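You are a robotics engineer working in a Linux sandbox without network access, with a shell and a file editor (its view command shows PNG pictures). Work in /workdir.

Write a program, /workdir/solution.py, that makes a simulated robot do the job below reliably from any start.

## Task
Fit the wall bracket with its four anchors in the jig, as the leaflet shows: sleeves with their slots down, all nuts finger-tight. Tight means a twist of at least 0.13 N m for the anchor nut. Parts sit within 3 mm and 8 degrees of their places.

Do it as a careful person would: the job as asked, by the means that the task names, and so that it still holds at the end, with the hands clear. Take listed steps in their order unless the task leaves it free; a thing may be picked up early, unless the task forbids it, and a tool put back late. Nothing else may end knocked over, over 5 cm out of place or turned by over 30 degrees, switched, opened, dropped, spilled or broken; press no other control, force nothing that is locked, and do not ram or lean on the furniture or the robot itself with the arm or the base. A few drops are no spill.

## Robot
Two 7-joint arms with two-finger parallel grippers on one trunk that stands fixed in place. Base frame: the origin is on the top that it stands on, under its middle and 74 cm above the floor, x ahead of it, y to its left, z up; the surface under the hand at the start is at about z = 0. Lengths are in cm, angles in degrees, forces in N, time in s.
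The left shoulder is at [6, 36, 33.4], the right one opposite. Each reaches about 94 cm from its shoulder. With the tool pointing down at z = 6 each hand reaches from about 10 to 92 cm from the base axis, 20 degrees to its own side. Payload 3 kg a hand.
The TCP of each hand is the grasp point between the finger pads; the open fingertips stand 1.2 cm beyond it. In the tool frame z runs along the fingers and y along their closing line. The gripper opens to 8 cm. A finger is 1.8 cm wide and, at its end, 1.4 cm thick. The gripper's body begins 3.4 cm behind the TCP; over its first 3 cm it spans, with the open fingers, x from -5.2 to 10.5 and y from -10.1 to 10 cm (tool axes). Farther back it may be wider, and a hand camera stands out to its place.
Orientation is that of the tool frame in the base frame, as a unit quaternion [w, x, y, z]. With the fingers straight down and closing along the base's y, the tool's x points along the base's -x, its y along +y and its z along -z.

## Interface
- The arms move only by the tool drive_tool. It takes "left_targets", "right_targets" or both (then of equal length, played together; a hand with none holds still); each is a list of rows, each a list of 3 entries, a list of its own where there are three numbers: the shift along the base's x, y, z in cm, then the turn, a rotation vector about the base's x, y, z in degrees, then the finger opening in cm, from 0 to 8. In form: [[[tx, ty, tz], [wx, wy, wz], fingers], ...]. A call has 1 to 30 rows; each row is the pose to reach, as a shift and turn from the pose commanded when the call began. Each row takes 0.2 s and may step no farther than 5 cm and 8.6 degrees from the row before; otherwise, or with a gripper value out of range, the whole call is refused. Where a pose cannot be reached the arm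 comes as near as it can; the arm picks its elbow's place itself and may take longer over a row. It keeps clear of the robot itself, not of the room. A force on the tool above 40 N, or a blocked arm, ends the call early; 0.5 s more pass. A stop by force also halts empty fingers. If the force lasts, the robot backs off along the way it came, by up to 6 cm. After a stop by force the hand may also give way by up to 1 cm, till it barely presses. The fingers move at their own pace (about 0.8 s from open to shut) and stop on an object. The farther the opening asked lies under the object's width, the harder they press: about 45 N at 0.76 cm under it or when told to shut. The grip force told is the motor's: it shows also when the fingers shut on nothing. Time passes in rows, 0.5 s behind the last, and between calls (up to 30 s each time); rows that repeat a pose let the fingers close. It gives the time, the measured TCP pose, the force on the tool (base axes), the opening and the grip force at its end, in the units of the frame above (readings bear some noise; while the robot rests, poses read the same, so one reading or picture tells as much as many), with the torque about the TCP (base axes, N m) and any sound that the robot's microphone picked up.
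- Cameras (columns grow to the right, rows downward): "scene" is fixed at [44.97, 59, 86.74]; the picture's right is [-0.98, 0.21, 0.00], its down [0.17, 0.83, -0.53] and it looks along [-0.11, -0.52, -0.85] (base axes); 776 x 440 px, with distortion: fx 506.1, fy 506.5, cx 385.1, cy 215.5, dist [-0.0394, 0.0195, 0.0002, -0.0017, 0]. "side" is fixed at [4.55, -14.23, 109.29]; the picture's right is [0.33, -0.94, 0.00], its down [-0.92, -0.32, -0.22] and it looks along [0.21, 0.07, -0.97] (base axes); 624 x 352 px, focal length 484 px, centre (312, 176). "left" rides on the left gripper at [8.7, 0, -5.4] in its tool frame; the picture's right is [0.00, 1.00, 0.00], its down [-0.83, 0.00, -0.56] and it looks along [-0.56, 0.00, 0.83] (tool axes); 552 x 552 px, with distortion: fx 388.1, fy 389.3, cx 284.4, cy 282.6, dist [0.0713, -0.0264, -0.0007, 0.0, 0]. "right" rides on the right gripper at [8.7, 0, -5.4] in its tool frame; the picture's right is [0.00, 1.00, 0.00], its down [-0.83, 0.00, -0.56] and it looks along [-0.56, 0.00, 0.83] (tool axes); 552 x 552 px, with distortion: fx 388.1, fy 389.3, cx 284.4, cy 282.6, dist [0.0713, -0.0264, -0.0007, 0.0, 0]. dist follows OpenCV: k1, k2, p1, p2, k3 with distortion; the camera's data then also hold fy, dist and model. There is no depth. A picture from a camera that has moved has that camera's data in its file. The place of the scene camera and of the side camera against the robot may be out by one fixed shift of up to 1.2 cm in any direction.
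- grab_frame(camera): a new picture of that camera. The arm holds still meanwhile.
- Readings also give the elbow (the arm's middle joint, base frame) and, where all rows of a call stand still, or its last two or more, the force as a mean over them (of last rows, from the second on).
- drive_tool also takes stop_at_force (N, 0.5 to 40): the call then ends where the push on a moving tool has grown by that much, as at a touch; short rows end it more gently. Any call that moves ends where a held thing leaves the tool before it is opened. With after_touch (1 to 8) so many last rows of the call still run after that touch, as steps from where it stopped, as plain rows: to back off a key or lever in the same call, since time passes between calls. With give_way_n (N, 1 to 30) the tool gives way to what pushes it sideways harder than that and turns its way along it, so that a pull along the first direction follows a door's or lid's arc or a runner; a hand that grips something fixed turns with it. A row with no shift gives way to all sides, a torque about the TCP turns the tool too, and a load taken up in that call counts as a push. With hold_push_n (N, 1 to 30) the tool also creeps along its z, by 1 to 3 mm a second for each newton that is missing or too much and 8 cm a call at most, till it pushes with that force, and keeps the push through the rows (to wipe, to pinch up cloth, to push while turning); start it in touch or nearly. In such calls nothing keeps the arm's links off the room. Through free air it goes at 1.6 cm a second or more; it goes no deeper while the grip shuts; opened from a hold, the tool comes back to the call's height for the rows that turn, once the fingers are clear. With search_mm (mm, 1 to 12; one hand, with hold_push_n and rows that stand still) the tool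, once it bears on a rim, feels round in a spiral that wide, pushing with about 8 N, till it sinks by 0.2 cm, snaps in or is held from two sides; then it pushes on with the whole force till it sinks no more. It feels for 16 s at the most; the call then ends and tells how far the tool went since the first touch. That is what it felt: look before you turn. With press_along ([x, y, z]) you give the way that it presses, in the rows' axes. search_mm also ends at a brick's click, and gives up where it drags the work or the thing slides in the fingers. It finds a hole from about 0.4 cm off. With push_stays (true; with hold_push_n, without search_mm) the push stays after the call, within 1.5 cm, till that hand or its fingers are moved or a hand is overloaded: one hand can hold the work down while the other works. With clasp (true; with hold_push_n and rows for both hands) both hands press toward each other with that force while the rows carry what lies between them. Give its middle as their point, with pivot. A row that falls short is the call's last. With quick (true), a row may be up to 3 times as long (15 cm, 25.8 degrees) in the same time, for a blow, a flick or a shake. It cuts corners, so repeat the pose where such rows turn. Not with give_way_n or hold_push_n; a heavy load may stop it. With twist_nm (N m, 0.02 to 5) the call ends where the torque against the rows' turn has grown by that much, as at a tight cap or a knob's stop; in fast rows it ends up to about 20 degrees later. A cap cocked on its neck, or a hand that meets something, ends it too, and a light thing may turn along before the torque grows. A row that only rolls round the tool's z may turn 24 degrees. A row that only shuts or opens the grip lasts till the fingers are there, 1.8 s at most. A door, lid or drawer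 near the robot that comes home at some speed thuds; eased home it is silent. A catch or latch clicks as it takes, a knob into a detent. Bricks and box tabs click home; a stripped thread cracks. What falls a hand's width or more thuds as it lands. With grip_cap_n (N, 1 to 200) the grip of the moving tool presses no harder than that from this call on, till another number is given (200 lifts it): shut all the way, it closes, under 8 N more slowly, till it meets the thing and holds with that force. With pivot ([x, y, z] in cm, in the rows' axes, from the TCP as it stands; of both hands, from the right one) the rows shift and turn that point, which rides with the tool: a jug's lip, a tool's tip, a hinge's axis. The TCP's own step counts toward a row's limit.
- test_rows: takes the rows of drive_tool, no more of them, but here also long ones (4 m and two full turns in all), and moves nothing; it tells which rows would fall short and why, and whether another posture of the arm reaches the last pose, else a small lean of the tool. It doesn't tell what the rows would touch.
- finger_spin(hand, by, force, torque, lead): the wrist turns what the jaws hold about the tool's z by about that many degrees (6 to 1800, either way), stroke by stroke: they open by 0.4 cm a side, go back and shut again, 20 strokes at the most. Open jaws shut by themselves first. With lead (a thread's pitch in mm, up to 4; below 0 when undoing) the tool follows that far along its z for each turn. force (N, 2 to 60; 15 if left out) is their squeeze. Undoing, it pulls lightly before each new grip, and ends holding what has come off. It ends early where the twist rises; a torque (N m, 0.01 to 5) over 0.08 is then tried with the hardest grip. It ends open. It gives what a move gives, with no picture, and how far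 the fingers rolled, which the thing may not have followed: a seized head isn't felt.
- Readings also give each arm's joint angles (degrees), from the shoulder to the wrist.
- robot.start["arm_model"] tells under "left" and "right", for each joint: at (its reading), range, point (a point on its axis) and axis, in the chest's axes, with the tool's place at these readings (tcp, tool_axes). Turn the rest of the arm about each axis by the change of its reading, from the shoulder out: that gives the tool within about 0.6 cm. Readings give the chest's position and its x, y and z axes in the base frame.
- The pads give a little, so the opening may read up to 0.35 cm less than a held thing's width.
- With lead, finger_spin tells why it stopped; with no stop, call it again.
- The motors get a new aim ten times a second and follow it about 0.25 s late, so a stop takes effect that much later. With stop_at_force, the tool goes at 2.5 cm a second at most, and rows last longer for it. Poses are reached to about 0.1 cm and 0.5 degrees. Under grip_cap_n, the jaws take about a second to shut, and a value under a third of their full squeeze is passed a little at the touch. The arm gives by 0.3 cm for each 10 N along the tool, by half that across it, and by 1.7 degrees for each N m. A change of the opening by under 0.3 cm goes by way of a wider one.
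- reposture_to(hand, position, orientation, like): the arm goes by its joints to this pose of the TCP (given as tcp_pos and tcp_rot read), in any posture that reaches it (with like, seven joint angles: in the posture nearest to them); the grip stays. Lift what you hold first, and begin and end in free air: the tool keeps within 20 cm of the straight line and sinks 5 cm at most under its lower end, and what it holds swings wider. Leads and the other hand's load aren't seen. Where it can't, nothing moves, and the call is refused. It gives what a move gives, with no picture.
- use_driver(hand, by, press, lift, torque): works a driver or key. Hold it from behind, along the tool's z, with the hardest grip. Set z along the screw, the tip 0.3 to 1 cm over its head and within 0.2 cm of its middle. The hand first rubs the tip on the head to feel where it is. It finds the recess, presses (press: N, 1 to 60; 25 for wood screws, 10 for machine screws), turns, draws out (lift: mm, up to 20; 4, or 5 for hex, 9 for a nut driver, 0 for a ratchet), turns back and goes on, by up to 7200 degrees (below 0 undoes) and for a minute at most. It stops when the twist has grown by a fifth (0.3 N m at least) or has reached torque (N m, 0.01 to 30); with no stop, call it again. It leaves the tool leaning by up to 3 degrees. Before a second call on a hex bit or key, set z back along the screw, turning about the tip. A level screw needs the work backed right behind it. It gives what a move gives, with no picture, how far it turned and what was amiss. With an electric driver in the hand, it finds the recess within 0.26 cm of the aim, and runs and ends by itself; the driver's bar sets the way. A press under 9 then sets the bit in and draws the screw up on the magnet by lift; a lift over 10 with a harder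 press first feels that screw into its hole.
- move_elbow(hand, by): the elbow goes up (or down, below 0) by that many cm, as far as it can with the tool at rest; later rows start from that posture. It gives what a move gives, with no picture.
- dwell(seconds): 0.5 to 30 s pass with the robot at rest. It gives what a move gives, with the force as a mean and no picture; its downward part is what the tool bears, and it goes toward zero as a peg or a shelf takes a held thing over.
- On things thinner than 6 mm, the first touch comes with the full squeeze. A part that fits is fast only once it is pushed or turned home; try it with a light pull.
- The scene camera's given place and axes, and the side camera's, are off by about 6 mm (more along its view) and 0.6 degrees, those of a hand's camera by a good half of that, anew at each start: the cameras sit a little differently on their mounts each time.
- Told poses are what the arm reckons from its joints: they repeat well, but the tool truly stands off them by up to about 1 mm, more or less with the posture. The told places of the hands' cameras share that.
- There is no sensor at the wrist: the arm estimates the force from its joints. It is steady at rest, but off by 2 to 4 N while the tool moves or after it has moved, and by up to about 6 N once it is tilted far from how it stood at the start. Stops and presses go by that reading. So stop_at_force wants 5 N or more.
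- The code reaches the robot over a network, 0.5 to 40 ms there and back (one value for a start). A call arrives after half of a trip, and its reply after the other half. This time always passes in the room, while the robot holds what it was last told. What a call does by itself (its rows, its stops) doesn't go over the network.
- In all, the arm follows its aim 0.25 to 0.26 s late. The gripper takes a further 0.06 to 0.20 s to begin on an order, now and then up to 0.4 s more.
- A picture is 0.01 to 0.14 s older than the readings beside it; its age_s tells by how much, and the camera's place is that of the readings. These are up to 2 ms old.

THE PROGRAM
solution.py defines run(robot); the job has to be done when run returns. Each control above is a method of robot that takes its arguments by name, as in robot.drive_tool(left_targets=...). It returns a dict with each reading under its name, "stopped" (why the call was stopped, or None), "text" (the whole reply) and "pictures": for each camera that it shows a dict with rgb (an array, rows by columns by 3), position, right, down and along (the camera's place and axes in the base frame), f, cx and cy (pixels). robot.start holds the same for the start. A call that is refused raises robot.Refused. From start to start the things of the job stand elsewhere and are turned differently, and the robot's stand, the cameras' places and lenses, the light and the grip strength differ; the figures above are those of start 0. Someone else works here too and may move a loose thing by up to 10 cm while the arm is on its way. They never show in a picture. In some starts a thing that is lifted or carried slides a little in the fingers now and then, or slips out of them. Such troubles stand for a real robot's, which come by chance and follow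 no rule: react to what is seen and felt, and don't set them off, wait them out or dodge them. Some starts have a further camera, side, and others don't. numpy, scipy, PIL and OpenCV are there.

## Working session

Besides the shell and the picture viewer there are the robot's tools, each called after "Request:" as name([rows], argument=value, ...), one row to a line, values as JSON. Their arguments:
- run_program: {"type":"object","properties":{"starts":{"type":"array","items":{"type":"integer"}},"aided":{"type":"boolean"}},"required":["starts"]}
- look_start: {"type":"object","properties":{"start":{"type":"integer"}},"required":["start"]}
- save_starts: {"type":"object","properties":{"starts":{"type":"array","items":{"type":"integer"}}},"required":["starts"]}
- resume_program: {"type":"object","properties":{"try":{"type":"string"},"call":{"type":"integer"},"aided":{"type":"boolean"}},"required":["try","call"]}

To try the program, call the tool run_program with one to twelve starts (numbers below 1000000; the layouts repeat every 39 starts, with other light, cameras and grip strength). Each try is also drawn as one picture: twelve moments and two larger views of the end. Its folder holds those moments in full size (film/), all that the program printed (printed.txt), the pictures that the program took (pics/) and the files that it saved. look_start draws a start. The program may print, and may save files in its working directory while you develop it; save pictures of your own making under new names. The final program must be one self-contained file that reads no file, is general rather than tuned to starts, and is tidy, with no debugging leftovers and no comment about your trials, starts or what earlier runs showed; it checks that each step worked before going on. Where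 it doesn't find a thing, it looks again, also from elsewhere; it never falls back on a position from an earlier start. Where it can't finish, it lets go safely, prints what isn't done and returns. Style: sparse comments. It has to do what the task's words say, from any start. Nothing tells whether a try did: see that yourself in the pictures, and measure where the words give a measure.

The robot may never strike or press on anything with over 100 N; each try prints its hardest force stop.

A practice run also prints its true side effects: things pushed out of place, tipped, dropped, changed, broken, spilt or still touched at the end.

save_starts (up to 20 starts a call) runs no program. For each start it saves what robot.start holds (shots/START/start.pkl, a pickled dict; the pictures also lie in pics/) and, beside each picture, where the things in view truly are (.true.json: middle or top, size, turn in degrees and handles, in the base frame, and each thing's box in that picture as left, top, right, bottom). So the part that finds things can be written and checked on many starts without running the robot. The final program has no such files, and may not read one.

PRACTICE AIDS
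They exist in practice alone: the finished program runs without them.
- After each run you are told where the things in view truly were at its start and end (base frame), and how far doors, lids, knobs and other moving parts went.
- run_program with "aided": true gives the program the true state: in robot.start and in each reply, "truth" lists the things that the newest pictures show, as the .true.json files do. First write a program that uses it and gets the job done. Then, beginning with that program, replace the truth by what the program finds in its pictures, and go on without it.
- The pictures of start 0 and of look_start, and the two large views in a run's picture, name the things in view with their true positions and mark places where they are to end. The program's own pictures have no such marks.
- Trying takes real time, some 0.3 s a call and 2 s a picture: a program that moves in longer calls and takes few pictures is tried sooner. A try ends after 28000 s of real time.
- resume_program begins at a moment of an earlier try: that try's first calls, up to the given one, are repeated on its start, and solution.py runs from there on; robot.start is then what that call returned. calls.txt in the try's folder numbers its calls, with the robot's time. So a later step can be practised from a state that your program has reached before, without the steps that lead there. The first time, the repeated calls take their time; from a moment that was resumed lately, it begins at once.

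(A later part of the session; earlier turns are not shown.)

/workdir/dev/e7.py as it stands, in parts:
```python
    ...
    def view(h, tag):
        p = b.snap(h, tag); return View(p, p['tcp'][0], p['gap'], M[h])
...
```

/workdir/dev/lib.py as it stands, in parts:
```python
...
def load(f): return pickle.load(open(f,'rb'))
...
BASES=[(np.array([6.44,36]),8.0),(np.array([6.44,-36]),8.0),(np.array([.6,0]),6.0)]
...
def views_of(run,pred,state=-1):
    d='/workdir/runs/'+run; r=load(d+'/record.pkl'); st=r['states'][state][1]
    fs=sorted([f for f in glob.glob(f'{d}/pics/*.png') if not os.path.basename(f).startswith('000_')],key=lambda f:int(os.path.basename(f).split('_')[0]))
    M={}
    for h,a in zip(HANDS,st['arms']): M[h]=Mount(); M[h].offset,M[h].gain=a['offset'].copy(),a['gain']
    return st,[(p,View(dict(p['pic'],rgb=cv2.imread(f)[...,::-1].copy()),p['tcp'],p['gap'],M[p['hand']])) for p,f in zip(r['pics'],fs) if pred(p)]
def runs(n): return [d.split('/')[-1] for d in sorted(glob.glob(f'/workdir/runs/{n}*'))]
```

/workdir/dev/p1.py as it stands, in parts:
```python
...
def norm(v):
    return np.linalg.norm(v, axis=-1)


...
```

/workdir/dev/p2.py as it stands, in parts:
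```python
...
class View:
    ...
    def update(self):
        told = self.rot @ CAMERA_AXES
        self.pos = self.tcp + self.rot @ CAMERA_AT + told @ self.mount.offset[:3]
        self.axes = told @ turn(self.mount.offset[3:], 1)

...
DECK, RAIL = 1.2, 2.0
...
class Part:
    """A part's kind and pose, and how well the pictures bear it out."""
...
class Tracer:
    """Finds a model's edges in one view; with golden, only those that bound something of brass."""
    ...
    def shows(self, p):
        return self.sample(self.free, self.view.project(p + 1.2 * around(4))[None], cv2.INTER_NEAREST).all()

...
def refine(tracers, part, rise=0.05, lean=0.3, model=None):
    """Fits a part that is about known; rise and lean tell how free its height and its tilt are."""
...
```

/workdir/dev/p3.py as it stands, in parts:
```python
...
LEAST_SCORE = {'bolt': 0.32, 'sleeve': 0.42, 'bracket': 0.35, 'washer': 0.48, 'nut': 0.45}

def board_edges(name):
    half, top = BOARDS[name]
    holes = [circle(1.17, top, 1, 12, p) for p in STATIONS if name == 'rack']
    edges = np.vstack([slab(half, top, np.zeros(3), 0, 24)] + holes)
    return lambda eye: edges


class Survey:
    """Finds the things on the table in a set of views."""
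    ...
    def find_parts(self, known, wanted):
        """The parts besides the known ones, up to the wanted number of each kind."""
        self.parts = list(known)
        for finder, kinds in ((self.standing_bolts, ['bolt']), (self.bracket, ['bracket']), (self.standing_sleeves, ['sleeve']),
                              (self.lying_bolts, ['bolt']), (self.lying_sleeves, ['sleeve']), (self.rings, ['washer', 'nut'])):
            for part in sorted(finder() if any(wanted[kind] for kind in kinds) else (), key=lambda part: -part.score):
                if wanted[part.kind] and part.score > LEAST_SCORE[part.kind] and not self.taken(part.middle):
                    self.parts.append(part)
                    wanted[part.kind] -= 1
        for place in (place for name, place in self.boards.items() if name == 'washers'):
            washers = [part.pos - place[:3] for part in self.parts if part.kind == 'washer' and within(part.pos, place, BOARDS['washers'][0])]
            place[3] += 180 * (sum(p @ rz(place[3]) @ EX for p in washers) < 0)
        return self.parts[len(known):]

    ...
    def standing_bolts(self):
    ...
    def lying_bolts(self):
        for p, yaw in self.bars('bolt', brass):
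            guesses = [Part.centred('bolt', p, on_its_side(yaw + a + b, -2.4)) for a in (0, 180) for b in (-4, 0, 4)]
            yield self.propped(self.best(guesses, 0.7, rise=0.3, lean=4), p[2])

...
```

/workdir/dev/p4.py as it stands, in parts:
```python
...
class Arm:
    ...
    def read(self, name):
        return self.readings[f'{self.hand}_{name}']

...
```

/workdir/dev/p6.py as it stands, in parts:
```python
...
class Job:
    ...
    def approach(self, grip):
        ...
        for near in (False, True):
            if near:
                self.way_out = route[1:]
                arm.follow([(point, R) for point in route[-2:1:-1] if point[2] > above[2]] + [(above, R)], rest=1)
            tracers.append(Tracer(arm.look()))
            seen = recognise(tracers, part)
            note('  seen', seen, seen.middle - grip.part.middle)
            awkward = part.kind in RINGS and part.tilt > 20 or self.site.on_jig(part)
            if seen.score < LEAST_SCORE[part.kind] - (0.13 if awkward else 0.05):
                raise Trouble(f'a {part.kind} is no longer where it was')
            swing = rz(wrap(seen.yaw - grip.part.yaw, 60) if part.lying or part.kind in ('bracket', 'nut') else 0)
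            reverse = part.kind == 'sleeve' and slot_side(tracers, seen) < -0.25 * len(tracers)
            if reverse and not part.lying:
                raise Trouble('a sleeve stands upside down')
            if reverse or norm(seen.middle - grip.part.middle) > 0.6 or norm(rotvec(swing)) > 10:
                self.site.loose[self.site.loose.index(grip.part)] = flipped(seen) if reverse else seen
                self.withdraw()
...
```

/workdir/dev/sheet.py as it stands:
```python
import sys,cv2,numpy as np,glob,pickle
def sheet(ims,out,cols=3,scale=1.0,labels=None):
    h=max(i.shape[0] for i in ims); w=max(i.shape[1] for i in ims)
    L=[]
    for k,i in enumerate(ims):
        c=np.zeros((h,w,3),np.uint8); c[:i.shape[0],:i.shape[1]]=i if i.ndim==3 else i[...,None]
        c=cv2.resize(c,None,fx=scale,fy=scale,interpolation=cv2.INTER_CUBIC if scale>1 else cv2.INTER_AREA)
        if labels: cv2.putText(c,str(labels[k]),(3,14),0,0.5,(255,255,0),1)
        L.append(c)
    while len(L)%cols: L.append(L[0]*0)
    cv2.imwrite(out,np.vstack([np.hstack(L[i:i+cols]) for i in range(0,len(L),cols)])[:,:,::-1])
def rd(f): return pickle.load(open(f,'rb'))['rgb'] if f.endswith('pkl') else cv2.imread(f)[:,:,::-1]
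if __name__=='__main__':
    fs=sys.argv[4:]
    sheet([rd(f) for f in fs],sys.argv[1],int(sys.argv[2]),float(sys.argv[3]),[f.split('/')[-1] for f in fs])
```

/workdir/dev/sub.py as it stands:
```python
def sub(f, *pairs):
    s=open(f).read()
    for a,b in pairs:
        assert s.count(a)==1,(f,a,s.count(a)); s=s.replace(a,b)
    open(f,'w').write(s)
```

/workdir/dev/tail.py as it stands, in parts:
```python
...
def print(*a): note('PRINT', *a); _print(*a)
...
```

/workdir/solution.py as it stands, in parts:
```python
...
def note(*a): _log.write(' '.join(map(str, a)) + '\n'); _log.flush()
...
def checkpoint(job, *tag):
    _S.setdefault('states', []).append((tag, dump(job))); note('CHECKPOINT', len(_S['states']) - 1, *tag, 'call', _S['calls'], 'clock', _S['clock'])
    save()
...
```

```bash
cd /workdir/dev; sed -n 341,660p p6.py; cat p7.py tail.py run_a.py run_r.py mkr.sh
```

```text
        try:
            part = self.approach(grip)
            if part is None:
                return False
            arm = self.arm
            if grip.pinch:
                arm.descend(arm.pose()[0][2] - 0.6, 0.08, 6)
                arm.move(arm.pose()[0] + 0.08 * UP)
            if not -0.3 < arm.shut() - grip.width < 0.35:
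                raise Trouble(f'the fingers did not get hold of a {part.kind}')
        except Unreached:
            self.planner.barred.append(grip)
            self.withdraw()
            return False
        except Trouble:
            self.planner.failed.append(grip)
            raise
        p, R = arm.pose()
        held = part.carried(-p @ R, R.T)
        centring = (held.pos + held.axis * GRIP_AT[part.kind]) * [part.kind in ('bolt', 'sleeve', 'washer') and not part.lying, 1, 0]
        arm.held, arm.width = Part(part.kind, held.pos - centring, grip.held.rot), arm.read('finger_gap')
        self.site.loose.remove(grip.part)
        self.withdraw()
        return True

    def check_load(self):
        """Measures how the part lies in the fingers."""
        view = self.arm.look()
        held = in_fingers(view, self.arm.held)
        if held.score > 0.3:
            self.arm.held = held
        return view

    def release(self):
        self.arm.let_go(self.arm.width + 0.8)
        self.withdraw()

    def set_aside(self):
        """Sets what is held down on a free piece of the table."""
        arm = self.arm
        self.check_load()
        found = self.planner.deposit(arm, arm.held, arm.pose()[0])
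        if found is None:
            raise Trouble(f'there is no room to set a {arm.held.kind} down')
        p, R, q = found
        note('set aside', arm.held.kind, p, 'pitch', round(np.degrees(np.arcsin(R[2, 0]))))
        self.travel(q, at_height(p, self.site.height(R, arm.opening, arm.held)), R)
        arm.move(p + 1.8 * UP, R)
        arm.follow([(point, R) for point in steps(p + 1.8 * UP, p - 0.4 * UP, [p[2]])], stop_at_force=6)
        self.site.loose.append(at_rest(arm.held.carried(*arm.pose())))
        self.release()

    def line_up(self, corner):
        """Brings the held part over its place; gives the tool's pose for letting go."""
        arm, kind = self.arm, self.arm.held.kind
        for looks in range(4):
            found = self.planner.insertion(arm, arm.held, corner)
            if found is None:
                raise Trouble(f'a {kind} cannot be brought to its place as it is held')
            p, R, q = found
            if looks and norm(rotvec(R @ arm.pose()[1].T)) < 25:
                return p, R
            aside = 3.0 if R[2, 0] > 0.2 and kind != 'bolt' else 0.0
            self.travel(q, at_height(p - aside * unit(at_height(R[:, 0], 0)), self.site.height(R, arm.opening, arm.held)), R)
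            view = self.check_load()
            self.watch_tips([Tracer(view, solid(arm.held.carried(view.tcp, view.rot)))])
        raise Trouble(f'a {kind} keeps shifting in the fingers')

    def lower(self, corner, aside):
        """Lowers the held part into its place, with the aim shifted aside; tells whether it went in."""
        arm, kind = self.arm, self.arm.held.kind
        p, R = self.line_up(corner)
        p = p + rz(heading(R[:, 1]) - 90) @ at_height(aside, 0)
        entry = p + UP * ((SOCKET_TOP if kind == 'bolt' else TIP) + arm.jig[2] - (p + R @ arm.held.pos)[2])
        arm.move(at_height(p, arm.pose()[0][2]), R)
        arm.settle(entry + 0.45 * UP, R, arm.held.pos)
        here, R = arm.pose()
        beyond = {'bolt': 0.7, 'bracket': 0.5, 'nut': 0.3}.get(kind, 0.0)
        free = arm.follow([(point, R) for point in steps(here, at_height(here, p[2] - beyond), [entry[2], p[2], p[2] - beyond])], stop_at_force=7)
        short = arm.pose()[0][2] - p[2]
        note('  lowered', kind, corner, 'short', round(short, 2), 'off', (arm.pose()[0] - p)[:2])
        if free and beyond > 0.4 and short < 0.15 - beyond:
            return False
        return short < {'sleeve': entry[2] - p[2] - 2.5, 'washer': 0.15}.get(kind, 0.33)

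    def install(self, corner):
        """Puts the held part in its place."""
        arm, kind = self.arm, self.arm.held.kind
        for aside in AIMS:
            if self.lower(corner, aside) and (kind != 'nut' or self.start_nut()):
                break
            self.withdraw()
        else:
            raise Trouble(f'a {kind} did not go into its place')
        checkpoint(self, kind, corner)
        self.site.fitted[kind, corner] = self.site.seat(kind, corner)
        if kind == 'nut':
            self.run_down(at_height(arm.held.carried(*arm.pose()).pos, TIP + arm.jig[2] - 0.2))
        self.release()
        self.confirm(kind, corner)

    # Nuts

    def start_nut(self):
        """Turns the held nut on the bolt's end; tells whether the thread took it."""
        arm = self.arm
        p, angle = arm.pose()[0], min(290, arm.roll_left(arm.joints(), -1) - 15)
        arm.roll(-angle, arm.held.carried(*arm.pose()).pos, -LEAD * angle / 360 * UP)
        note('  started', angle, 'sank', round(p[2] - arm.pose()[0][2], 3), 'of', round(LEAD * angle / 360, 3))
        return p[2] - arm.pose()[0][2] > 0.5 * LEAD * angle / 360

    def squeeze_nut(self, force):
        gap = self.arm.shut(force)
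        if not 1.7 < gap < 2.3:
            raise Trouble('a nut is no longer on its bolt')
        return gap

    def run_down(self, foot):
        """Spins the nut whose foot is at this place down, with so light a grip that the fingers ride over it in the end."""
        arm, lowest_start, force = self.arm, SEAT['nut'] + self.arm.jig[2] + 0.1, SPIN_GRIP
        for _ in range(16):
            arm.let_go(NUT_GAP)
            p, back = arm.pose()[0], np.clip((arm.roll_left(arm.joints(), 1) - 15) // 60 * 60, 0, 300)
            arm.roll(back, p, at_height(foot, max(foot[2], lowest_start) + NUT_HOLD) - p)
            gap = self.squeeze_nut(force)
            if gap > PRIED:
                arm.let_go(NUT_GAP)
                arm.roll(-30, arm.pose()[0])
                gap = self.squeeze_nut(force)
            # The stroke ends with the fingers on the corners of a nut that stands still.
            angle = np.clip((arm.roll_left(arm.joints(), -1) - 45) // 60 * 60 + 30, 30, 270)
            sink = LEAD * angle / 360 * UP
            followed = arm.roll(-angle, arm.pose()[0], -sink) and arm.read('finger_gap') < max(PRIED, gap + 0.05)
            note('  stroke', back, angle, followed, foot, arm.read('finger_gap'), arm.read('grasp_force'), arm.read('ft_force'))
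            if followed and foot[2] > lowest_start - 0.45:
                foot = foot - sink
            elif foot[2] < lowest_start + 0.4:
                return
            else:
                force = TIGHTENING_GRIPS[0]
        raise Trouble('a nut does not come down')

    def tighten(self, corner, force):
        """Turns a nut on until its corners pry the fingers apart against this squeeze."""
        checkpoint(self, 'tighten', corner, force)
        for near in (False, True):
            nut = self.site.fitted['nut', corner]
            arm, q, p, R = self.planner.nut_grip(nut)
            self.use(arm)
            arm.opening = NUT_GAP
            self.travel(q, at_height(p, self.site.height(R, NUT_GAP)), R)
            if not near:
                self.confirm('nut', corner)
        arm.settle(p + 1.3 * UP, R)
        if not arm.descend(p[2], 0.3) and arm.pose()[0][2] > p[2] + 0.3:
            raise Trouble('the fingers met something on the way to a nut')
        gaps = [self.squeeze_nut(force)]
        for k in range(8):
            arm.roll(-12, arm.pose()[0], step=4)
            gaps.append(arm.read('finger_gap'))
            note('  tight', corner, force, k, arm.read('finger_gap'), arm.read('grasp_force'), arm.read('wrist_torque'))
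            if gaps[-1] > max(PRIED, min(gaps) + 0.06):
                self.tightened[corner] = force
                break
        else:
            self.run_down(nut.pos)
        arm.let_go(NUT_GAP)
        self.withdraw()

    # The order of the work

    def move_away(self, parts):
        """Moves one of the parts to a free place; tells whether the hand could get at any."""
        grip = self.planner.best_grip(parts, lambda grip: self.planner.deposit(grip.arm, grip.held, grip.p, grip.part))
        if grip and self.pick(grip):
            self.set_aside()
        return grip is not None

    def blockers(self, part, movable):
        """Those of the movable parts that keep the hand from a part."""
        grip = self.planner.best_grip([part], scenery=[other for other in self.site.parts() if other not in movable])
        if grip is None:
            return []
        path = samples(grip.route)
        turns = np.tile(grip.R, (len(path), 1, 1))
        return [other for other in movable if other is not part and hand_room(solid(other), path, turns, grip.gap).min() <= 0]

    def free(self, parts, bolts=False, depth=2):
        """Moves one of the parts, or else something that keeps the hand from them; standing bolts stay unless bolts is set."""
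        if self.move_away(parts):
            return True
        movable = [part for part in self.site.loose if bolts or part.kind != 'bolt' or part.lying]
        for part in parts if depth else ():
            self.planner.shunned.append(part.middle)
            if self.free(self.blockers(part, movable), bolts, depth - 1):
                return True
            self.planner.shunned.pop()
        return False

    def open_up(self, parts):
        """Counts a fitted part as loose again that shuts one of the parts in; tells whether there is any."""
        site = self.site
        for part in (part for part in parts if part.pos[2] < SEAT['bracket']):
            blockers = self.blockers(part, site.parts())
            for place in (place for place, other in site.fitted.items() if other in blockers):
                stack = [place, *site.covers(*place)]
                stack += [upper for lower in stack for upper in site.covers(*lower)]
                if all(kind != 'nut' for kind, _ in stack):
                    site.loose.append(site.fitted.pop(next(place for place in stack if not site.covers(*place))))
                    return True
        return False

    def in_the_way(self):
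        """The loose parts that the growing assembly would shut in."""
        site, out = self.site, []
        for part in site.loose:
            if (part.kind != 'bolt' or part.lying or site.on_jig(part)) and not getattr(part, 'cleared', False):
                near = norm(part.middle[:2] - site.jig[:2]) < 24
                limit = np.inf if part.kind in ('bolt', 'washer') else 2.2
                if site.on_jig(part) or (near and not self.planner.best_grip([part], scenery=site.assembly(part.kind), limit=limit)):
                    out.append(part)
                else:
                    part.cleared = True
        return out

    def advance(self, kind):
        """One more part of the kind goes into the jig, or something is moved to that end."""
        site, planner = self.site, self.planner
        corner = site.vacant(kind)[0]
        parts = [part for part in site.loose if part.kind == kind]
        if not parts:
            raise Trouble(f'a {kind} was not found')
        blocking = self.in_the_way()
        if self.free(blocking):
            return
        lost = [part for part in blocking if site.on_jig(part) or not planner.best_grip([part], scenery=site.assembly(part.kind))]
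        if self.free(lost, bolts=True) or self.open_up(lost):
            return
        if any(site.on_jig(part) for part in blocking):
            raise Trouble('no hand can get at a part that lies on the jig')
        for part in blocking:
            part.cleared = True
        grip = planner.best_grip(parts, lambda grip: planner.insertion(grip.arm, grip.held, corner, grip.part), square=kind == 'nut')
        if grip is None:
            if not self.free(parts, bolts=True):
                planner.barred.clear()
                raise Trouble(f'no hand can get at a {kind}')
        elif self.pick(grip):
            self.install(corner)

    def empty_hand(self):
        arm = self.arm
        if arm.held is None and arm.opening < 0.5:
            arm.fingers(max(arm.read('finger_gap'), arm.width) + 1.0)
        if self.surveys:
            self.withdraw()
        if arm.held is not None:
            self.set_aside()

    def recover(self):
        """Gets the hand out and empty, and takes stock."""
        self.empty_hand()
        self.survey(self.inspect() if self.site.fitted else ())

    def next_step(self):
        """Does the next piece of the work; tells whether there was any."""
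        if self.site.due():
            self.advance(self.site.due())
            return True
        for force, corner in itertools.product(TIGHTENING_GRIPS, CROSSWISE):
            if self.tightened.get(corner, 0) < force:
                self.tighten(corner, force)
                return True
        self.inspect()
        return len(self.tightened) < 4

    def assemble(self, step=None):
        troubles, step = 0, step or self.survey
        for _ in range(140):
            try:
                if step() is False:
                    return
                step = self.next_step
            except self.setbacks as trouble:
                troubles, step = troubles + 1, self.recover
                if troubles > 20:
                    raise
                print('Trying again:', trouble)
        raise Trouble('the work makes no headway')

    def undone(self):
        missing = [f'{len(self.site.vacant(kind))} x {kind} not fitted' for kind in KINDS if self.site.vacant(kind)]
        slack = sum(self.tightened.get(corner, 0) < TIGHTENING_GRIPS[-1] for corner in range(4))
        askew = not missing and norm(self.site.lean.mean(0)) > 0.3
        return missing + [f'{slack} x nut not tightened'] * (slack > 0) + ['the bracket stands askew'] * bool(askew)

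    def put_down(self):
        """Lowers whatever is still held straight down until it rests, and lets go."""
        if self.arm.held is not None:
            self.arm.descend(0.0, 0.4, 6)
            self.release()

    def leave(self):
        """Empties the hand and takes it clear of the work."""
        for step in (self.empty_hand, self.put_down, self.park):
            try:
                step()
            except self.setbacks as trouble:
                print('While clearing the hands:', trouble)


def run(robot):
    job = Job(robot)
    try:
        job.prepare()
        job.assemble()
    except Exception as error:
        print('Giving up:', error)
    job.leave()
    print('Not done: ' + '; '.join(job.undone()) if job.undone() else 'The bracket is fitted and its nuts are tight.')


import pickle, time, traceback, os
np.set_printoptions(precision=2, suppress=True, linewidth=250)
_log = open('log.txt', 'w'); _t0 = time.time(); _S = {'pics': [], 'calls': 0, 'clock': 0}
def note(*a): _log.write(' '.join(map(str, a)) + '\n'); _log.flush()
_print = print
def print(*a): note('PRINT', *a); _print(*a)
Part.__repr__ = lambda s: '<%s %s y%.0f t%.0f s%.2f>' % (s.kind, s.middle, s.yaw, s.tilt, s.score)
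def remarks(r):
    x = [l[:150] for l in r['text'].split('\n') if not l.startswith(('left_', 'right_', 'chest', 'clock', 'left joints', 'right joints', 'taken'))]
    return '#%d %.0fs %s' % (_S['calls'], time.time() - _t0, x or '')
class Spy:
    def __init__(s, robot): s.robot = robot; s.start = robot.start; s.Refused = robot.Refused
    def __getattr__(s, name):
        def call(**kw):
            _S['calls'] += 1
            try: r = getattr(s.robot, name)(**kw)
            except s.robot.Refused as e: note('  REFUSED', name, e); raise
            _S['clock'] = r.get('clock', _S['clock'])
            if name == 'grab_frame':
                job = _S['job']; arm = job.arm; pic = {k: v for k, v in r['pictures'][kw['camera']].items() if k != 'rgb'}
                _S['pics'].append(dict(call=_S['calls'], pic=pic, hand=kw['camera'], tcp=np.array(r.get(arm.hand + '_tcp_pos', arm.pose()[0])), gap=arm.read('finger_gap'), truth=r.get('truth'), held=arm.held and (arm.held.kind, arm.held.pos, arm.held.rot), by=[f.name for f in traceback.extract_stack()[-8:-3]]))
                if r.get('truth') and job.site.jig is not None:
                    T = [t for t in r['truth'] if 'block' not in t['name'] and 'jig' not in t['name'] and (norm(np.array(t['centre'][:2]) - arm.pose()[0][:2]) < 4.5 or 'bracket' in t['name'] and t['centre'][2] > 9) and 'survey' not in _S['pics'][-1]['by']]
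                    if T: note('    TRUTH', *['%s %s y%d t%d' % (t['name'].split()[-1], t['centre'], t['yaw'], t['tilt']) for t in T])
            return r
        return call
def dump(job):
    P = lambda p: (p.kind, p.pos, p.rot, p.score)
    site = job.site
    return dict(jig=site.jig, leaflet=site.leaflet, boards=dict(site.boards), loose=[P(p) for p in site.loose], fitted={k: P(p) for k, p in site.fitted.items()}, lean=site.lean.copy(),
                arms=[dict(offset=a.mount.offset, gain=a.mount.gain, jig=a.jig, held=a.held and P(a.held), width=a.width, cap=a.cap, opening=a.opening, parked=a.parked) for a in job.arms],
                arm=job.arms.index(job.arm), surveys=job.surveys, readings={k: v for k, v in job.arm.readings.items() if k not in ('pictures', 'truth')}, calls=_S['calls'], clock=_S['clock'], way_out=job.way_out, tightened=dict(job.tightened))
def restore(job, d):
    site = job.site; site.jig, site.leaflet, site.lean = d['jig'], d['leaflet'], d['lean']; site.boards.update(d['boards'])
    site.loose = [Part(*p) for p in d['loose']]; site.fitted = {k: Part(*p) for k, p in d['fitted'].items()}
    for a, e in zip(job.arms, d['arms']):
        a.mount.offset, a.mount.gain, a.jig, a.held, a.width, a.opening, a.parked = e['offset'], e['gain'], e['jig'], e['held'] and Part(*e['held']), e['width'], e['opening'], e['parked']
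    for a, e in zip(job.arms, d['arms']): a.cap = e.get('cap', 200)
    job.tightened = d.get('tightened', {})
    job.arm, job.surveys, job.way_out = job.arms[d['arm']], d['surveys'], d['way_out']
def checkpoint(job, *tag):
    _S.setdefault('states', []).append((tag, dump(job))); note('CHECKPOINT', len(_S['states']) - 1, *tag, 'call', _S['calls'], 'clock', _S['clock'])
    save()
def save(): pickle.dump({k: v for k, v in _S.items() if k != 'job'}, open('record.pkl', 'wb'))
_advance = Job.advance
def _adv(self, kind):
    checkpoint(self, 'advance', kind); t = time.process_time(); _advance(self, kind); note('cpu', round(time.process_time() - t, 1))
Job.advance = _adv
def run(robot):
    job = _S['job'] = Job(Spy(robot))
    try:
        job.prepare(); job.assemble()
    except Exception:
        note(traceback.format_exc()); _print(traceback.format_exc()[-200:])
    checkpoint(job, 'end')
    job.leave()
    print('Not done: ' + '; '.join(job.undone()) if job.undone() else 'done')
def run(robot):
    d = pickle.load(open('/workdir/runs/TRY/record.pkl', 'rb'))['states'][STATE][1]
    start = dict(d['readings']); start.update({k: v for k, v in robot.start.items() if k.startswith(HANDS)}); robot.start = start
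    job = _S['job'] = Job(Spy(robot)); restore(job, d); _S['calls'] = d['calls']
    try:
        job.assemble(job.next_step)
    except Exception:
        note(traceback.format_exc()); _print(traceback.format_exc()[-300:])
    checkpoint(job, 'end')
    job.leave()
    print('Not done: ' + '; '.join(job.undone()) if job.undone() else 'done')
#!/bin/sh
# usage: mkr.sh try state [runfile]
cd /workdir/dev; sed "s/TRY/$1/; s/STATE/$2/" ${3:-run_r.py} > /tmp/run_r.py; ./mk.sh /tmp/run_r.py
```

```bash
cd /workdir/dev; cat sub.py; cat t_sv.py; cat lib.py; grep -n "note(\|checkpoint(\|remarks" p*.py | cut -c1-120
```

```text
def sub(f, *pairs):
    s=open(f).read()
    for a,b in pairs:
        assert s.count(a)==1,(f,a,s.count(a)); s=s.replace(a,b)
    open(f,'w').write(s)
from lib import *
D=load('sites.pkl')
for run in sys.argv[1:]:
    r=load(f'../runs/{run}/record.pkl'); st=r['states'][0][1]
    st,V=views_of(run,lambda p:"survey" in p["by"] and p["call"]<=st["calls"],0); V=[v for p,v in V]
    for M in {id(v.mount):v.mount for v in V}.values(): M.offset[1]+=.06*(run<"019")
    for v in V: v.update()
    jig=st['jig']; t=time.time(); S=Survey(V,[-4,jig[1]-63],[66,jig[1]+63],jig,BASES); P=S.find_parts([],dict(bolt=4,sleeve=4,bracket=1,washer=4,nut=4))
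    print(run,len(P),{k:round(min([p.score for p in P if p.kind==k]+[1]),2) for k in KINDS},[p for p in P if p.tilt>3 or p.kind=="nut" and min(abs(p.pos[2]-np.array([0,1.2])))>.12],round(time.time()-t))
    if len(P)==17: D.setdefault(int(run.split('start')[1])%39,dict(jig=jig,leaflet=S.leaflet,boards=S.boards,loose=[(p.kind,p.pos,p.rot,p.score) for p in P]))
pickle.dump(D,open('sites.pkl','wb'))
import pickle,glob,sys,time,json
sys.path.insert(0,'/workdir/dev')
from sheet import sheet
import os
for _f in ('p1','p2','p3','p4','p5','p6'):
    if os.path.exists(f'/workdir/dev/{_f}.py'): exec(compile(open(f'/workdir/dev/{_f}.py').read(),_f+'.py','exec'))
np.set_printoptions(precision=2,suppress=True,linewidth=200)
def load(f): return pickle.load(open(f,'rb'))
def mkview(f,M):
    p=load(f); h='left' if '_left' in f else 'right'
    v=View(p,p['tcp'][0],p['gap'],M[h]); v.truth=p.get('truth'); v.hand=h; v.file=f; return v
def survey_views(run,pat='*survey.pkl'):
    M={h:Mount() for h in HANDS}; V=[mkview(f,M) for f in sorted(glob.glob(f'{run}/snap_{pat}'))]
    for h in HANDS: balance([v for v in V if v.hand==h])
    return V,M
def u8(a): return np.clip(np.nan_to_num(a),0,255).astype(np.uint8)
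def alltruth(V):
    out=[]
    for v in V:
        for t in v.truth or []:
            if not any(o['name']==t['name'] and norm(np.subtract(o['centre'],t['centre']))<.3 for o in out): out.append(t)
    return out
RUNS=[f'../runs/009_start{s}' for s in (81,82,88,92,97,98,110,111,114,115)]
def calibrated(run,pat='*survey.pkl'):
    V,M=survey_views(run,pat); jig,off=load('/workdir/dev/cal009.pkl')[run]
    for h in HANDS: M[h].offset=off[h]
    for v in V: v.update()
    return V,jig
def overlay(v,part,model=None,half=None,zoom=6):
    model=model or EDGES[part.kind]; e=model((v.pos-part.pos)@part.rot); px=v.project(e[:,:3]@part.rot.T+part.pos)
    c=((px.max(0)+px.min(0))/2); half=half or int((px.max(0)-px.min(0)).max()/2+8); zoom=400/(2*half)
    A=np.array([[zoom,0,200-zoom*c[0]],[0,zoom,200-zoom*c[1]]]); im=cv2.warpAffine(u8(v.image()*1.2),A,(400,400),flags=cv2.INTER_CUBIC)
    for p in px@A[:,:2].T+A[:,2]: cv2.circle(im,(int(round(p[0]*4)),int(round(p[1]*4))),5,(255,0,255),-1,cv2.LINE_AA,2)
    return im
NAME={'anchor nut':'nut','anchor washer':'washer','slotted sleeve':'sleeve','anchor bolt':'bolt','wall bracket':'bracket'}
BASES=[(np.array([6.44,36]),8.0),(np.array([6.44,-36]),8.0),(np.array([.6,0]),6.0)]
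VERBOSE=True
def note(*a):
    if VERBOSE: print(*a)
def remarks(r): return ''
def checkpoint(*a): pass
Part.__repr__ = lambda s: '<%s %s y%.0f t%.0f s%.2f>' % (s.kind, s.middle, s.yaw, s.tilt, s.score)
_src=open('/workdir/dev/tail.py').read(); exec(_src[_src.index('def restore'):_src.index('def checkpoint')])
def runview(run,i,state=-1):
    r=load(f'/workdir/runs/{run}/record.pkl'); p=r['pics'][i]; st=r['states'][state][1]
    fs=sorted([f for f in glob.glob(f'/workdir/runs/{run}/pics/*.png') if not os.path.basename(f).startswith('000_')],key=lambda f:int(os.path.basename(f).split('_')[0]))
    M=Mount(); a=st['arms'][HANDS.index(p['hand'])]; M.offset,M.gain=a['offset'],a['gain']
    v=View(dict(p['pic'],rgb=cv2.imread(fs[i])[...,::-1].copy()),p['tcp'],p['gap'],M); v.rec=p; v.file=fs[i]; v.state=st
    return v
def tiles(ims,n=4,f='/workdir/dev/v.png'):
    ims=list(ims)
    while len(ims)%n: ims.append(ims[0]*0)
    cv2.imwrite(f,np.vstack([np.hstack(ims[i:i+n]) for i in range(0,len(ims),n)])[...,::-1])
def views_of(run,pred,state=-1):
    d='/workdir/runs/'+run; r=load(d+'/record.pkl'); st=r['states'][state][1]
    fs=sorted([f for f in glob.glob(f'{d}/pics/*.png') if not os.path.basename(f).startswith('000_')],key=lambda f:int(os.path.basename(f).split('_')[0]))
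    M={}
    for h,a in zip(HANDS,st['arms']): M[h]=Mount(); M[h].offset,M[h].gain=a['offset'].copy(),a['gain']
    return st,[(p,View(dict(p['pic'],rgb=cv2.imread(f)[...,::-1].copy()),p['tcp'],p['gap'],M[p['hand']])) for p,f in zip(r['pics'],fs) if pred(p)]
def runs(n): return [d.split('/')[-1] for d in sorted(glob.glob(f'/workdir/runs/{n}*'))]
p4.py:204:        note('  call', self.hand, name, reply.get('clock'), self.pose()[0], self.read('finger_gap'), self.read
p4.py:284:        note('  test', text)
p6.py:38:    note('  in fingers', held.kind, x, round(part.score, 2), 'grid', np.array(max(tried)[1]), round(max(tried)[
p6.py:205:            note('mount', arm.hand, arm.jig, arm.mount.offset, score, len(views))
p6.py:232:        note('survey', site.leaflet, site.boards, *site.loose)
p6.py:245:        note('  seated?', kind, corner, part.middle - seat.middle, round(part.score, 2), round(part.tilt, 1), 
p6.py:256:                note('  tip', corner, stud.top - socket, round(stud.score, 2))
p6.py:294:        note('  hanging?', *hanging)
p6.py:316:            note('  seen', seen, seen.middle - grip.part.middle)
p6.py:340:        note('pick', grip.arm.hand, grip.part, 'yaw', round(heading(grip.R[:, 1]) - 90), 'pitch', round(np.deg
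p6.py:386:        note('set aside', arm.held.kind, p, 'pitch', round(np.degrees(np.arcsin(R[2, 0]))))
p6.py:421:        note('  lowered', kind, corner, 'short', round(short, 2), 'off', (arm.pose()[0] - p)[:2])
p6.py:435:        checkpoint(self, kind, corner)
p6.py:449:        note('  started', angle, 'sank', round(p[2] - arm.pose()[0][2], 3), 'of', round(LEAD * angle / 360, 3)
p6.py:474:            note('  stroke', back, angle, followed, foot, arm.read('finger_gap'), arm.read('grasp_force'), arm
p6.py:485:        checkpoint(self, 'tighten', corner, force)
p6.py:501:            note('  tight', corner, force, k, arm.read('finger_gap'), arm.read('grasp_force'), arm.read('wrist
```

```bash
cd /workdir/dev; cat > t_gold.py <<'E'
from lib import *
for run in runs('018')+runs('020'):
    r=load(f'../runs/{run}/record.pkl'); st=r['states'][0][1]
    st,V=views_of(run,lambda p:"survey" in p["by"] and p["call"]<=st["calls"],0); V=[v for p,v in V]
    for M in {id(v.mount):v.mount for v in V}.values(): M.offset[1]+=.06*(run<"019")
    for v in V: v.update()
    T=[Tracer(v) for v in V]; out=[]
    for p in st['loose']:
        p=Part(*p)
        if p.kind=='bolt' and not p.lying:
            W=sorted((t for t in T if t.shows(p.middle)), key=lambda t: norm(t.view.pos - p.middle))[:4]
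            G=[Tracer(t.view,golden=True) for t in W]
            a=refine(W,p); g=refine(G,p); b=refine(W+G,p)
            e=Part('bolt',p.pos+[0,0,0]); 
            out.append('%.2f/%.2f(%.2f)'%(a.score,g.score,norm(g.middle-a.middle)))
    # recognise views
    st,V=views_of(run,lambda p:"approach" in p["by"],0)
    print(run,*out)
E
python3 t_gold.py; grep -ah "seen <bolt" ../runs/01[89]_*/log.txt ../runs/020_*/log.txt | grep -ao " s0\.[0-9]*" | sort | uniq -c | head -12
```

```text
018_start218 0.66/0.32(0.05) 0.51/0.08(0.43) 0.56/0.08(0.19) 0.50/0.25(0.05)
018_start219 0.61/0.31(0.06) 0.58/0.11(0.03) 0.55/0.19(0.05) 0.56/0.21(0.06)
018_start220 0.55/0.20(0.09) 0.55/0.20(0.09) 0.50/0.18(0.05) 0.50/0.18(0.10)
018_start221 0.73/0.44(0.04) 0.65/0.16(0.02) 0.48/0.07(0.15) 0.46/0.11(0.14)
018_start222 0.70/0.16(0.23) 0.70/0.18(0.25) 0.67/0.13(0.24) 0.64/0.18(0.26)
018_start223 0.51/0.16(0.12) 0.49/0.06(0.07) 0.54/0.15(0.09) 0.49/0.12(0.08)
018_start224 0.58/0.01(0.16) 0.55/0.01(0.17) 0.52/0.10(0.08) 0.50/0.11(0.08)
018_start225 0.75/0.32(0.10) 0.76/0.36(0.08) 0.73/0.28(0.08) 0.70/0.27(0.05)
018_start226 0.49/0.14(0.08) 0.52/0.14(0.05) 0.45/0.00(0.06) 0.42/0.00(0.05)
018_start251 0.56/0.14(0.04) 0.54/0.19(0.06) 0.49/0.00(0.08) 0.44/0.00(0.05)
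018_start252 0.51/0.18(0.08) 0.48/0.17(0.20) 0.45/0.07(0.31) 0.42/0.06(0.22)
018_start256 0.57/0.14(0.05) 0.51/0.17(0.09) 0.48/0.00(0.11) 0.35/0.01(0.13)
020_start314 0.72/0.32(0.06) 0.71/0.21(0.07) 0.67/0.14(0.11) 0.64/0.09(0.12)
020_start320 0.46/0.16(0.05) 0.43/0.14(0.04) 0.41/0.17(0.07) 0.41/0.06(0.06)
020_start326 0.64/0.10(0.07) 0.62/0.20(0.05) 0.63/0.29(0.09) 0.61/0.21(0.06)
020_start331 0.75/0.29(0.05) 0.75/0.37(0.06) 0.72/0.26(0.02) 0.65/0.15(0.05)
020_start335 0.67/0.30(0.05) 0.59/0.27(0.06) 0.52/0.01(0.16) 0.47/0.04(0.07)
020_start337 0.57/0.20(0.09) 0.56/0.18(0.10) 0.53/0.17(0.03) 0.52/0.16(0.02)
020_start340 0.55/0.17(0.07) 0.55/0.20(0.05) 0.51/0.18(0.03) 0.50/0.18(0.13)
020_start342 0.75/0.39(0.08) 0.74/0.27(0.06) 0.73/0.21(0.12) 0.66/0.25(0.05)
020_start346 0.75/0.35(0.02) 0.76/0.32(0.08) 0.75/0.32(0.09) 0.75/0.31(0.06)
020_start347 0.66/0.14(0.03) 0.63/0.05(0.03) 0.56/0.16(0.08) 0.53/0.02(0.14)
020_start348 0.77/0.44(0.04) 0.76/0.28(0.03) 0.70/0.14(0.06) 0.72/0.14(0.07)
020_start350 0.65/0.20(0.06) 0.58/0.22(0.05) 0.54/0.21(0.03) 0.55/0.21(0.09)
      1  s0.17
      1  s0.20
      1  s0.22
      1  s0.30
      1  s0.31
      1  s0.34
      2  s0.35
      1  s0.37
      2  s0.40
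      2  s0.41
      3  s0.43
      7  s0.44
```

```bash
cd /workdir/dev; grep -a -B1 "seen <bolt.* s0\.[123]" ../runs/01[89]_*/log.txt ../runs/020_*/log.txt | cut -c1-260; cat > t_false.py <<'E'
from lib import *
for run in runs('018')+runs('020'):
    r=load(f'../runs/{run}/record.pkl'); st=r['states'][0][1]
    st,V=views_of(run,lambda p:"survey" in p["by"] and p["call"]<=st["calls"],0); V=[v for p,v in V]
    for M in {id(v.mount):v.mount for v in V}.values(): M.offset[1]+=.06*(run<"019")
    for v in V: v.update()
    jig=st['jig']; S=Survey(V,[-4,jig[1]-63],[66,jig[1]+63],jig,BASES)
    print(run,sorted([round(p.score,2) for p in S.standing_bolts()])[::-1],[round(p.score,2) for p in S.lying_bolts()])
E
python3 t_false.py
```

```text
../runs/018_start223/log.txt-  call left grab_frame None [24.84 46.02 21.45] 2.52 0.0 [0.2, -1.1, 2.2] [-29.9 -31.1  -0.6 165.4   2.6  75.4   4.4] #265 468s 
../runs/018_start223/log.txt:  seen <bolt [24.7  45.76  5.87] y-0 t0 s0.37> [-0.04 -0.15  0.  ]
--
../runs/018_start223/log.txt-  call left grab_frame None [24.86 45.84 12.96] 2.52 0.1 [0.8, -1.9, 1.4] [-29.  -15.3  -0.7 169.    3.4  56.5   3.5] #267 470s 
../runs/018_start223/log.txt:  seen <bolt [24.73 45.67  5.87] y-1 t0 s0.30> [-0.   -0.24 -0.  ]
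--
../runs/018_start224/log.txt-  call left grab_frame None [24.4  38.56 12.91] 2.49 0.0 [1.6, 1.7, -0.2] [ -8.  -11.3  -1.4 167.    1.4  64.5   1.8] #201 349s 
../runs/018_start224/log.txt:  seen <bolt [23.95 38.32  5.87] y-0 t0 s0.35> [-0.29 -0.15 -0.  ]
--
../runs/018_start224/log.txt-  call right grab_frame None [18.29 18.73 21.48] 2.52 0.0 [1.0, 0.0, -0.3] [ 73.9  10.7   3.5 123.4  -0.7  46.   29.9] #302 503s 
../runs/018_start224/log.txt:  seen <bolt [17.14 19.43  4.7 ] y0 t0 s0.17> [-1.05  0.69 -0.  ]
--
../runs/018_start251/log.txt-  call left grab_frame None [23.98 39.95 12.82] 2.55 0.1 [1.5, -2.5, 1.4] [-12.  -11.7  -0.2 167.6  -0.3  64.   -0.1] #245 432s 
../runs/018_start251/log.txt:  seen <bolt [23.86 39.95  5.78] y0 t0 s0.34> [ 0.27  0.14 -0.  ]
--
../runs/020_start337/log.txt-  call right grab_frame None [23.05  8.65 14.62] 2.56 0.0 [-0.5, 0.2, 1.3] [  54.6    7.1   14.1  141.7   -3.1   31.4 -103.9] #244 360s 
../runs/020_start337/log.txt:  seen <bolt [23.65  8.92  0.84] y-0 t88 s0.31> [0.18 0.31 0.01]
--
../runs/020_start337/log.txt-  call right grab_frame None [23.28  8.93  4.52] 2.56 0.0 [-1.0, -1.0, 1.2] [  56.7   23.3   10.1  139.3  -13.5   18.1 -100.9] #246 363s 
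../runs/020_start337/log.txt:  seen <bolt [23.65  8.92  0.86] y0 t88 s0.20> [0.18 0.3  0.03]
--
../runs/020_start337/log.txt-  call right grab_frame None [21.99  9.01  4.52] 2.56 0.0 [-0.5, 0.2, 0.5] [ 61.7  22.7   7.2 140.4  -9.2  17.   79.2] #295 428s 
../runs/020_start337/log.txt:  seen <bolt [24.55  8.82  0.76] y178 t96 s0.35> [-0.1   0.16  0.01]
--
../runs/020_start337/log.txt-  call right grab_frame None [26.09 -6.94 21.48] 2.57 0.0 [-0.5, -0.9, 0.4] [ 54.8 -23.2   0.6 162.1   0.6  41.3 -65.3] #311 449s 
../runs/020_start337/log.txt:  seen <bolt [26.43 -7.02  4.7 ] y-81 t0 s0.22> [ 0.39 -0.05 -0.  ]
018_start218 [np.float64(0.66), np.float64(0.55), np.float64(0.51), np.float64(0.5)] []
018_start219 [np.float64(0.6), np.float64(0.58), np.float64(0.56), np.float64(0.55)] []
018_start220 [np.float64(0.54), np.float64(0.53), np.float64(0.5), np.float64(0.49)] []
018_start221 [np.float64(0.73), np.float64(0.65), np.float64(0.48), np.float64(0.46)] []
018_start222 [np.float64(0.69), np.float64(0.69), np.float64(0.66), np.float64(0.63)] []
018_start223 [np.float64(0.53), np.float64(0.5), np.float64(0.49), np.float64(0.48)] []
018_start224 [np.float64(0.57), np.float64(0.57), np.float64(0.55), np.float64(0.5)] []
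018_start225 [np.float64(0.75), np.float64(0.74), np.float64(0.72), np.float64(0.69)] []
018_start226 [np.float64(0.51), np.float64(0.49), np.float64(0.45), np.float64(0.42)] []
018_start251 [np.float64(0.56), np.float64(0.54), np.float64(0.48), np.float64(0.42)] []
018_start252 [np.float64(0.5), np.float64(0.5), np.float64(0.45), np.float64(0.41)] []
018_start256 [np.float64(0.56), np.float64(0.5), np.float64(0.48), np.float64(0.35)] []
020_start314 [np.float64(0.71), np.float64(0.71), np.float64(0.67), np.float64(0.65)] []
020_start320 [np.float64(0.46), np.float64(0.42), np.float64(0.42), np.float64(0.41)] []
020_start326 [np.float64(0.64), np.float64(0.61), np.float64(0.61), np.float64(0.6)] []
020_start331 [np.float64(0.76), np.float64(0.75), np.float64(0.71), np.float64(0.65)] []
020_start335 [np.float64(0.66), np.float64(0.59), np.float64(0.52), np.float64(0.47)] []
020_start337 [np.float64(0.57), np.float64(0.55), np.float64(0.53), np.float64(0.51)] []
020_start340 [np.float64(0.54), np.float64(0.54), np.float64(0.5), np.float64(0.5)] []
020_start342 [np.float64(0.75), np.float64(0.74), np.float64(0.73), np.float64(0.64)] []
020_start346 [np.float64(0.75), np.float64(0.75), np.float64(0.72), np.float64(0.72)] []
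020_start347 [np.float64(0.66), np.float64(0.63), np.float64(0.54), np.float64(0.53)] []
020_start348 [np.float64(0.77), np.float64(0.76), np.float64(0.71), np.float64(0.69)] []
020_start350 [np.float64(0.64), np.float64(0.58), np.float64(0.55), np.float64(0.54)] []
```

```bash
cd /workdir/dev; python3 - <<'E'
from sub import sub
sub('p3.py',
("""def board_edges(name):""",'''def least_score(part):
    """Brass shows only faintly against the wood of the rack."""
    return LEAST_SCORE[part.kind] - 0.08 * (part.kind == 'bolt' and not part.lying and part.pos[2] > DECK / 2)


def board_edges(name):'''),
("part.score > LEAST_SCORE[part.kind] and","part.score > least_score(part) and"))
sub('p6.py',("seen.score < LEAST_SCORE[part.kind] -","seen.score < least_score(part) -"))
E
cat > final.sh <<'E'
#!/bin/sh
cd /workdir/dev
cat p1.py p2.py p3.py p4.py p5.py p6.py p7.py | grep -v '^ *note(\|^ *checkpoint(' | sed 's/for k in range(8):$/for _ in range(8):/' > ../solution.py
python3 -c "import ast;ast.parse(open('/workdir/solution.py').read())"; python3 -m pyflakes ../solution.py 2>/dev/null | head
grep -n "note\|checkpoint\|remarks" ../solution.py; wc ../solution.py
E
chmod +x final.sh; grep -n "for k in range(8)" p*.py; ./final.sh; python3 -m pyflakes --version
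```

```text
p6.py:498:        for k in range(8):
  2162  13593 107122 ../solution.py
python3.13: No module named pyflakes
```

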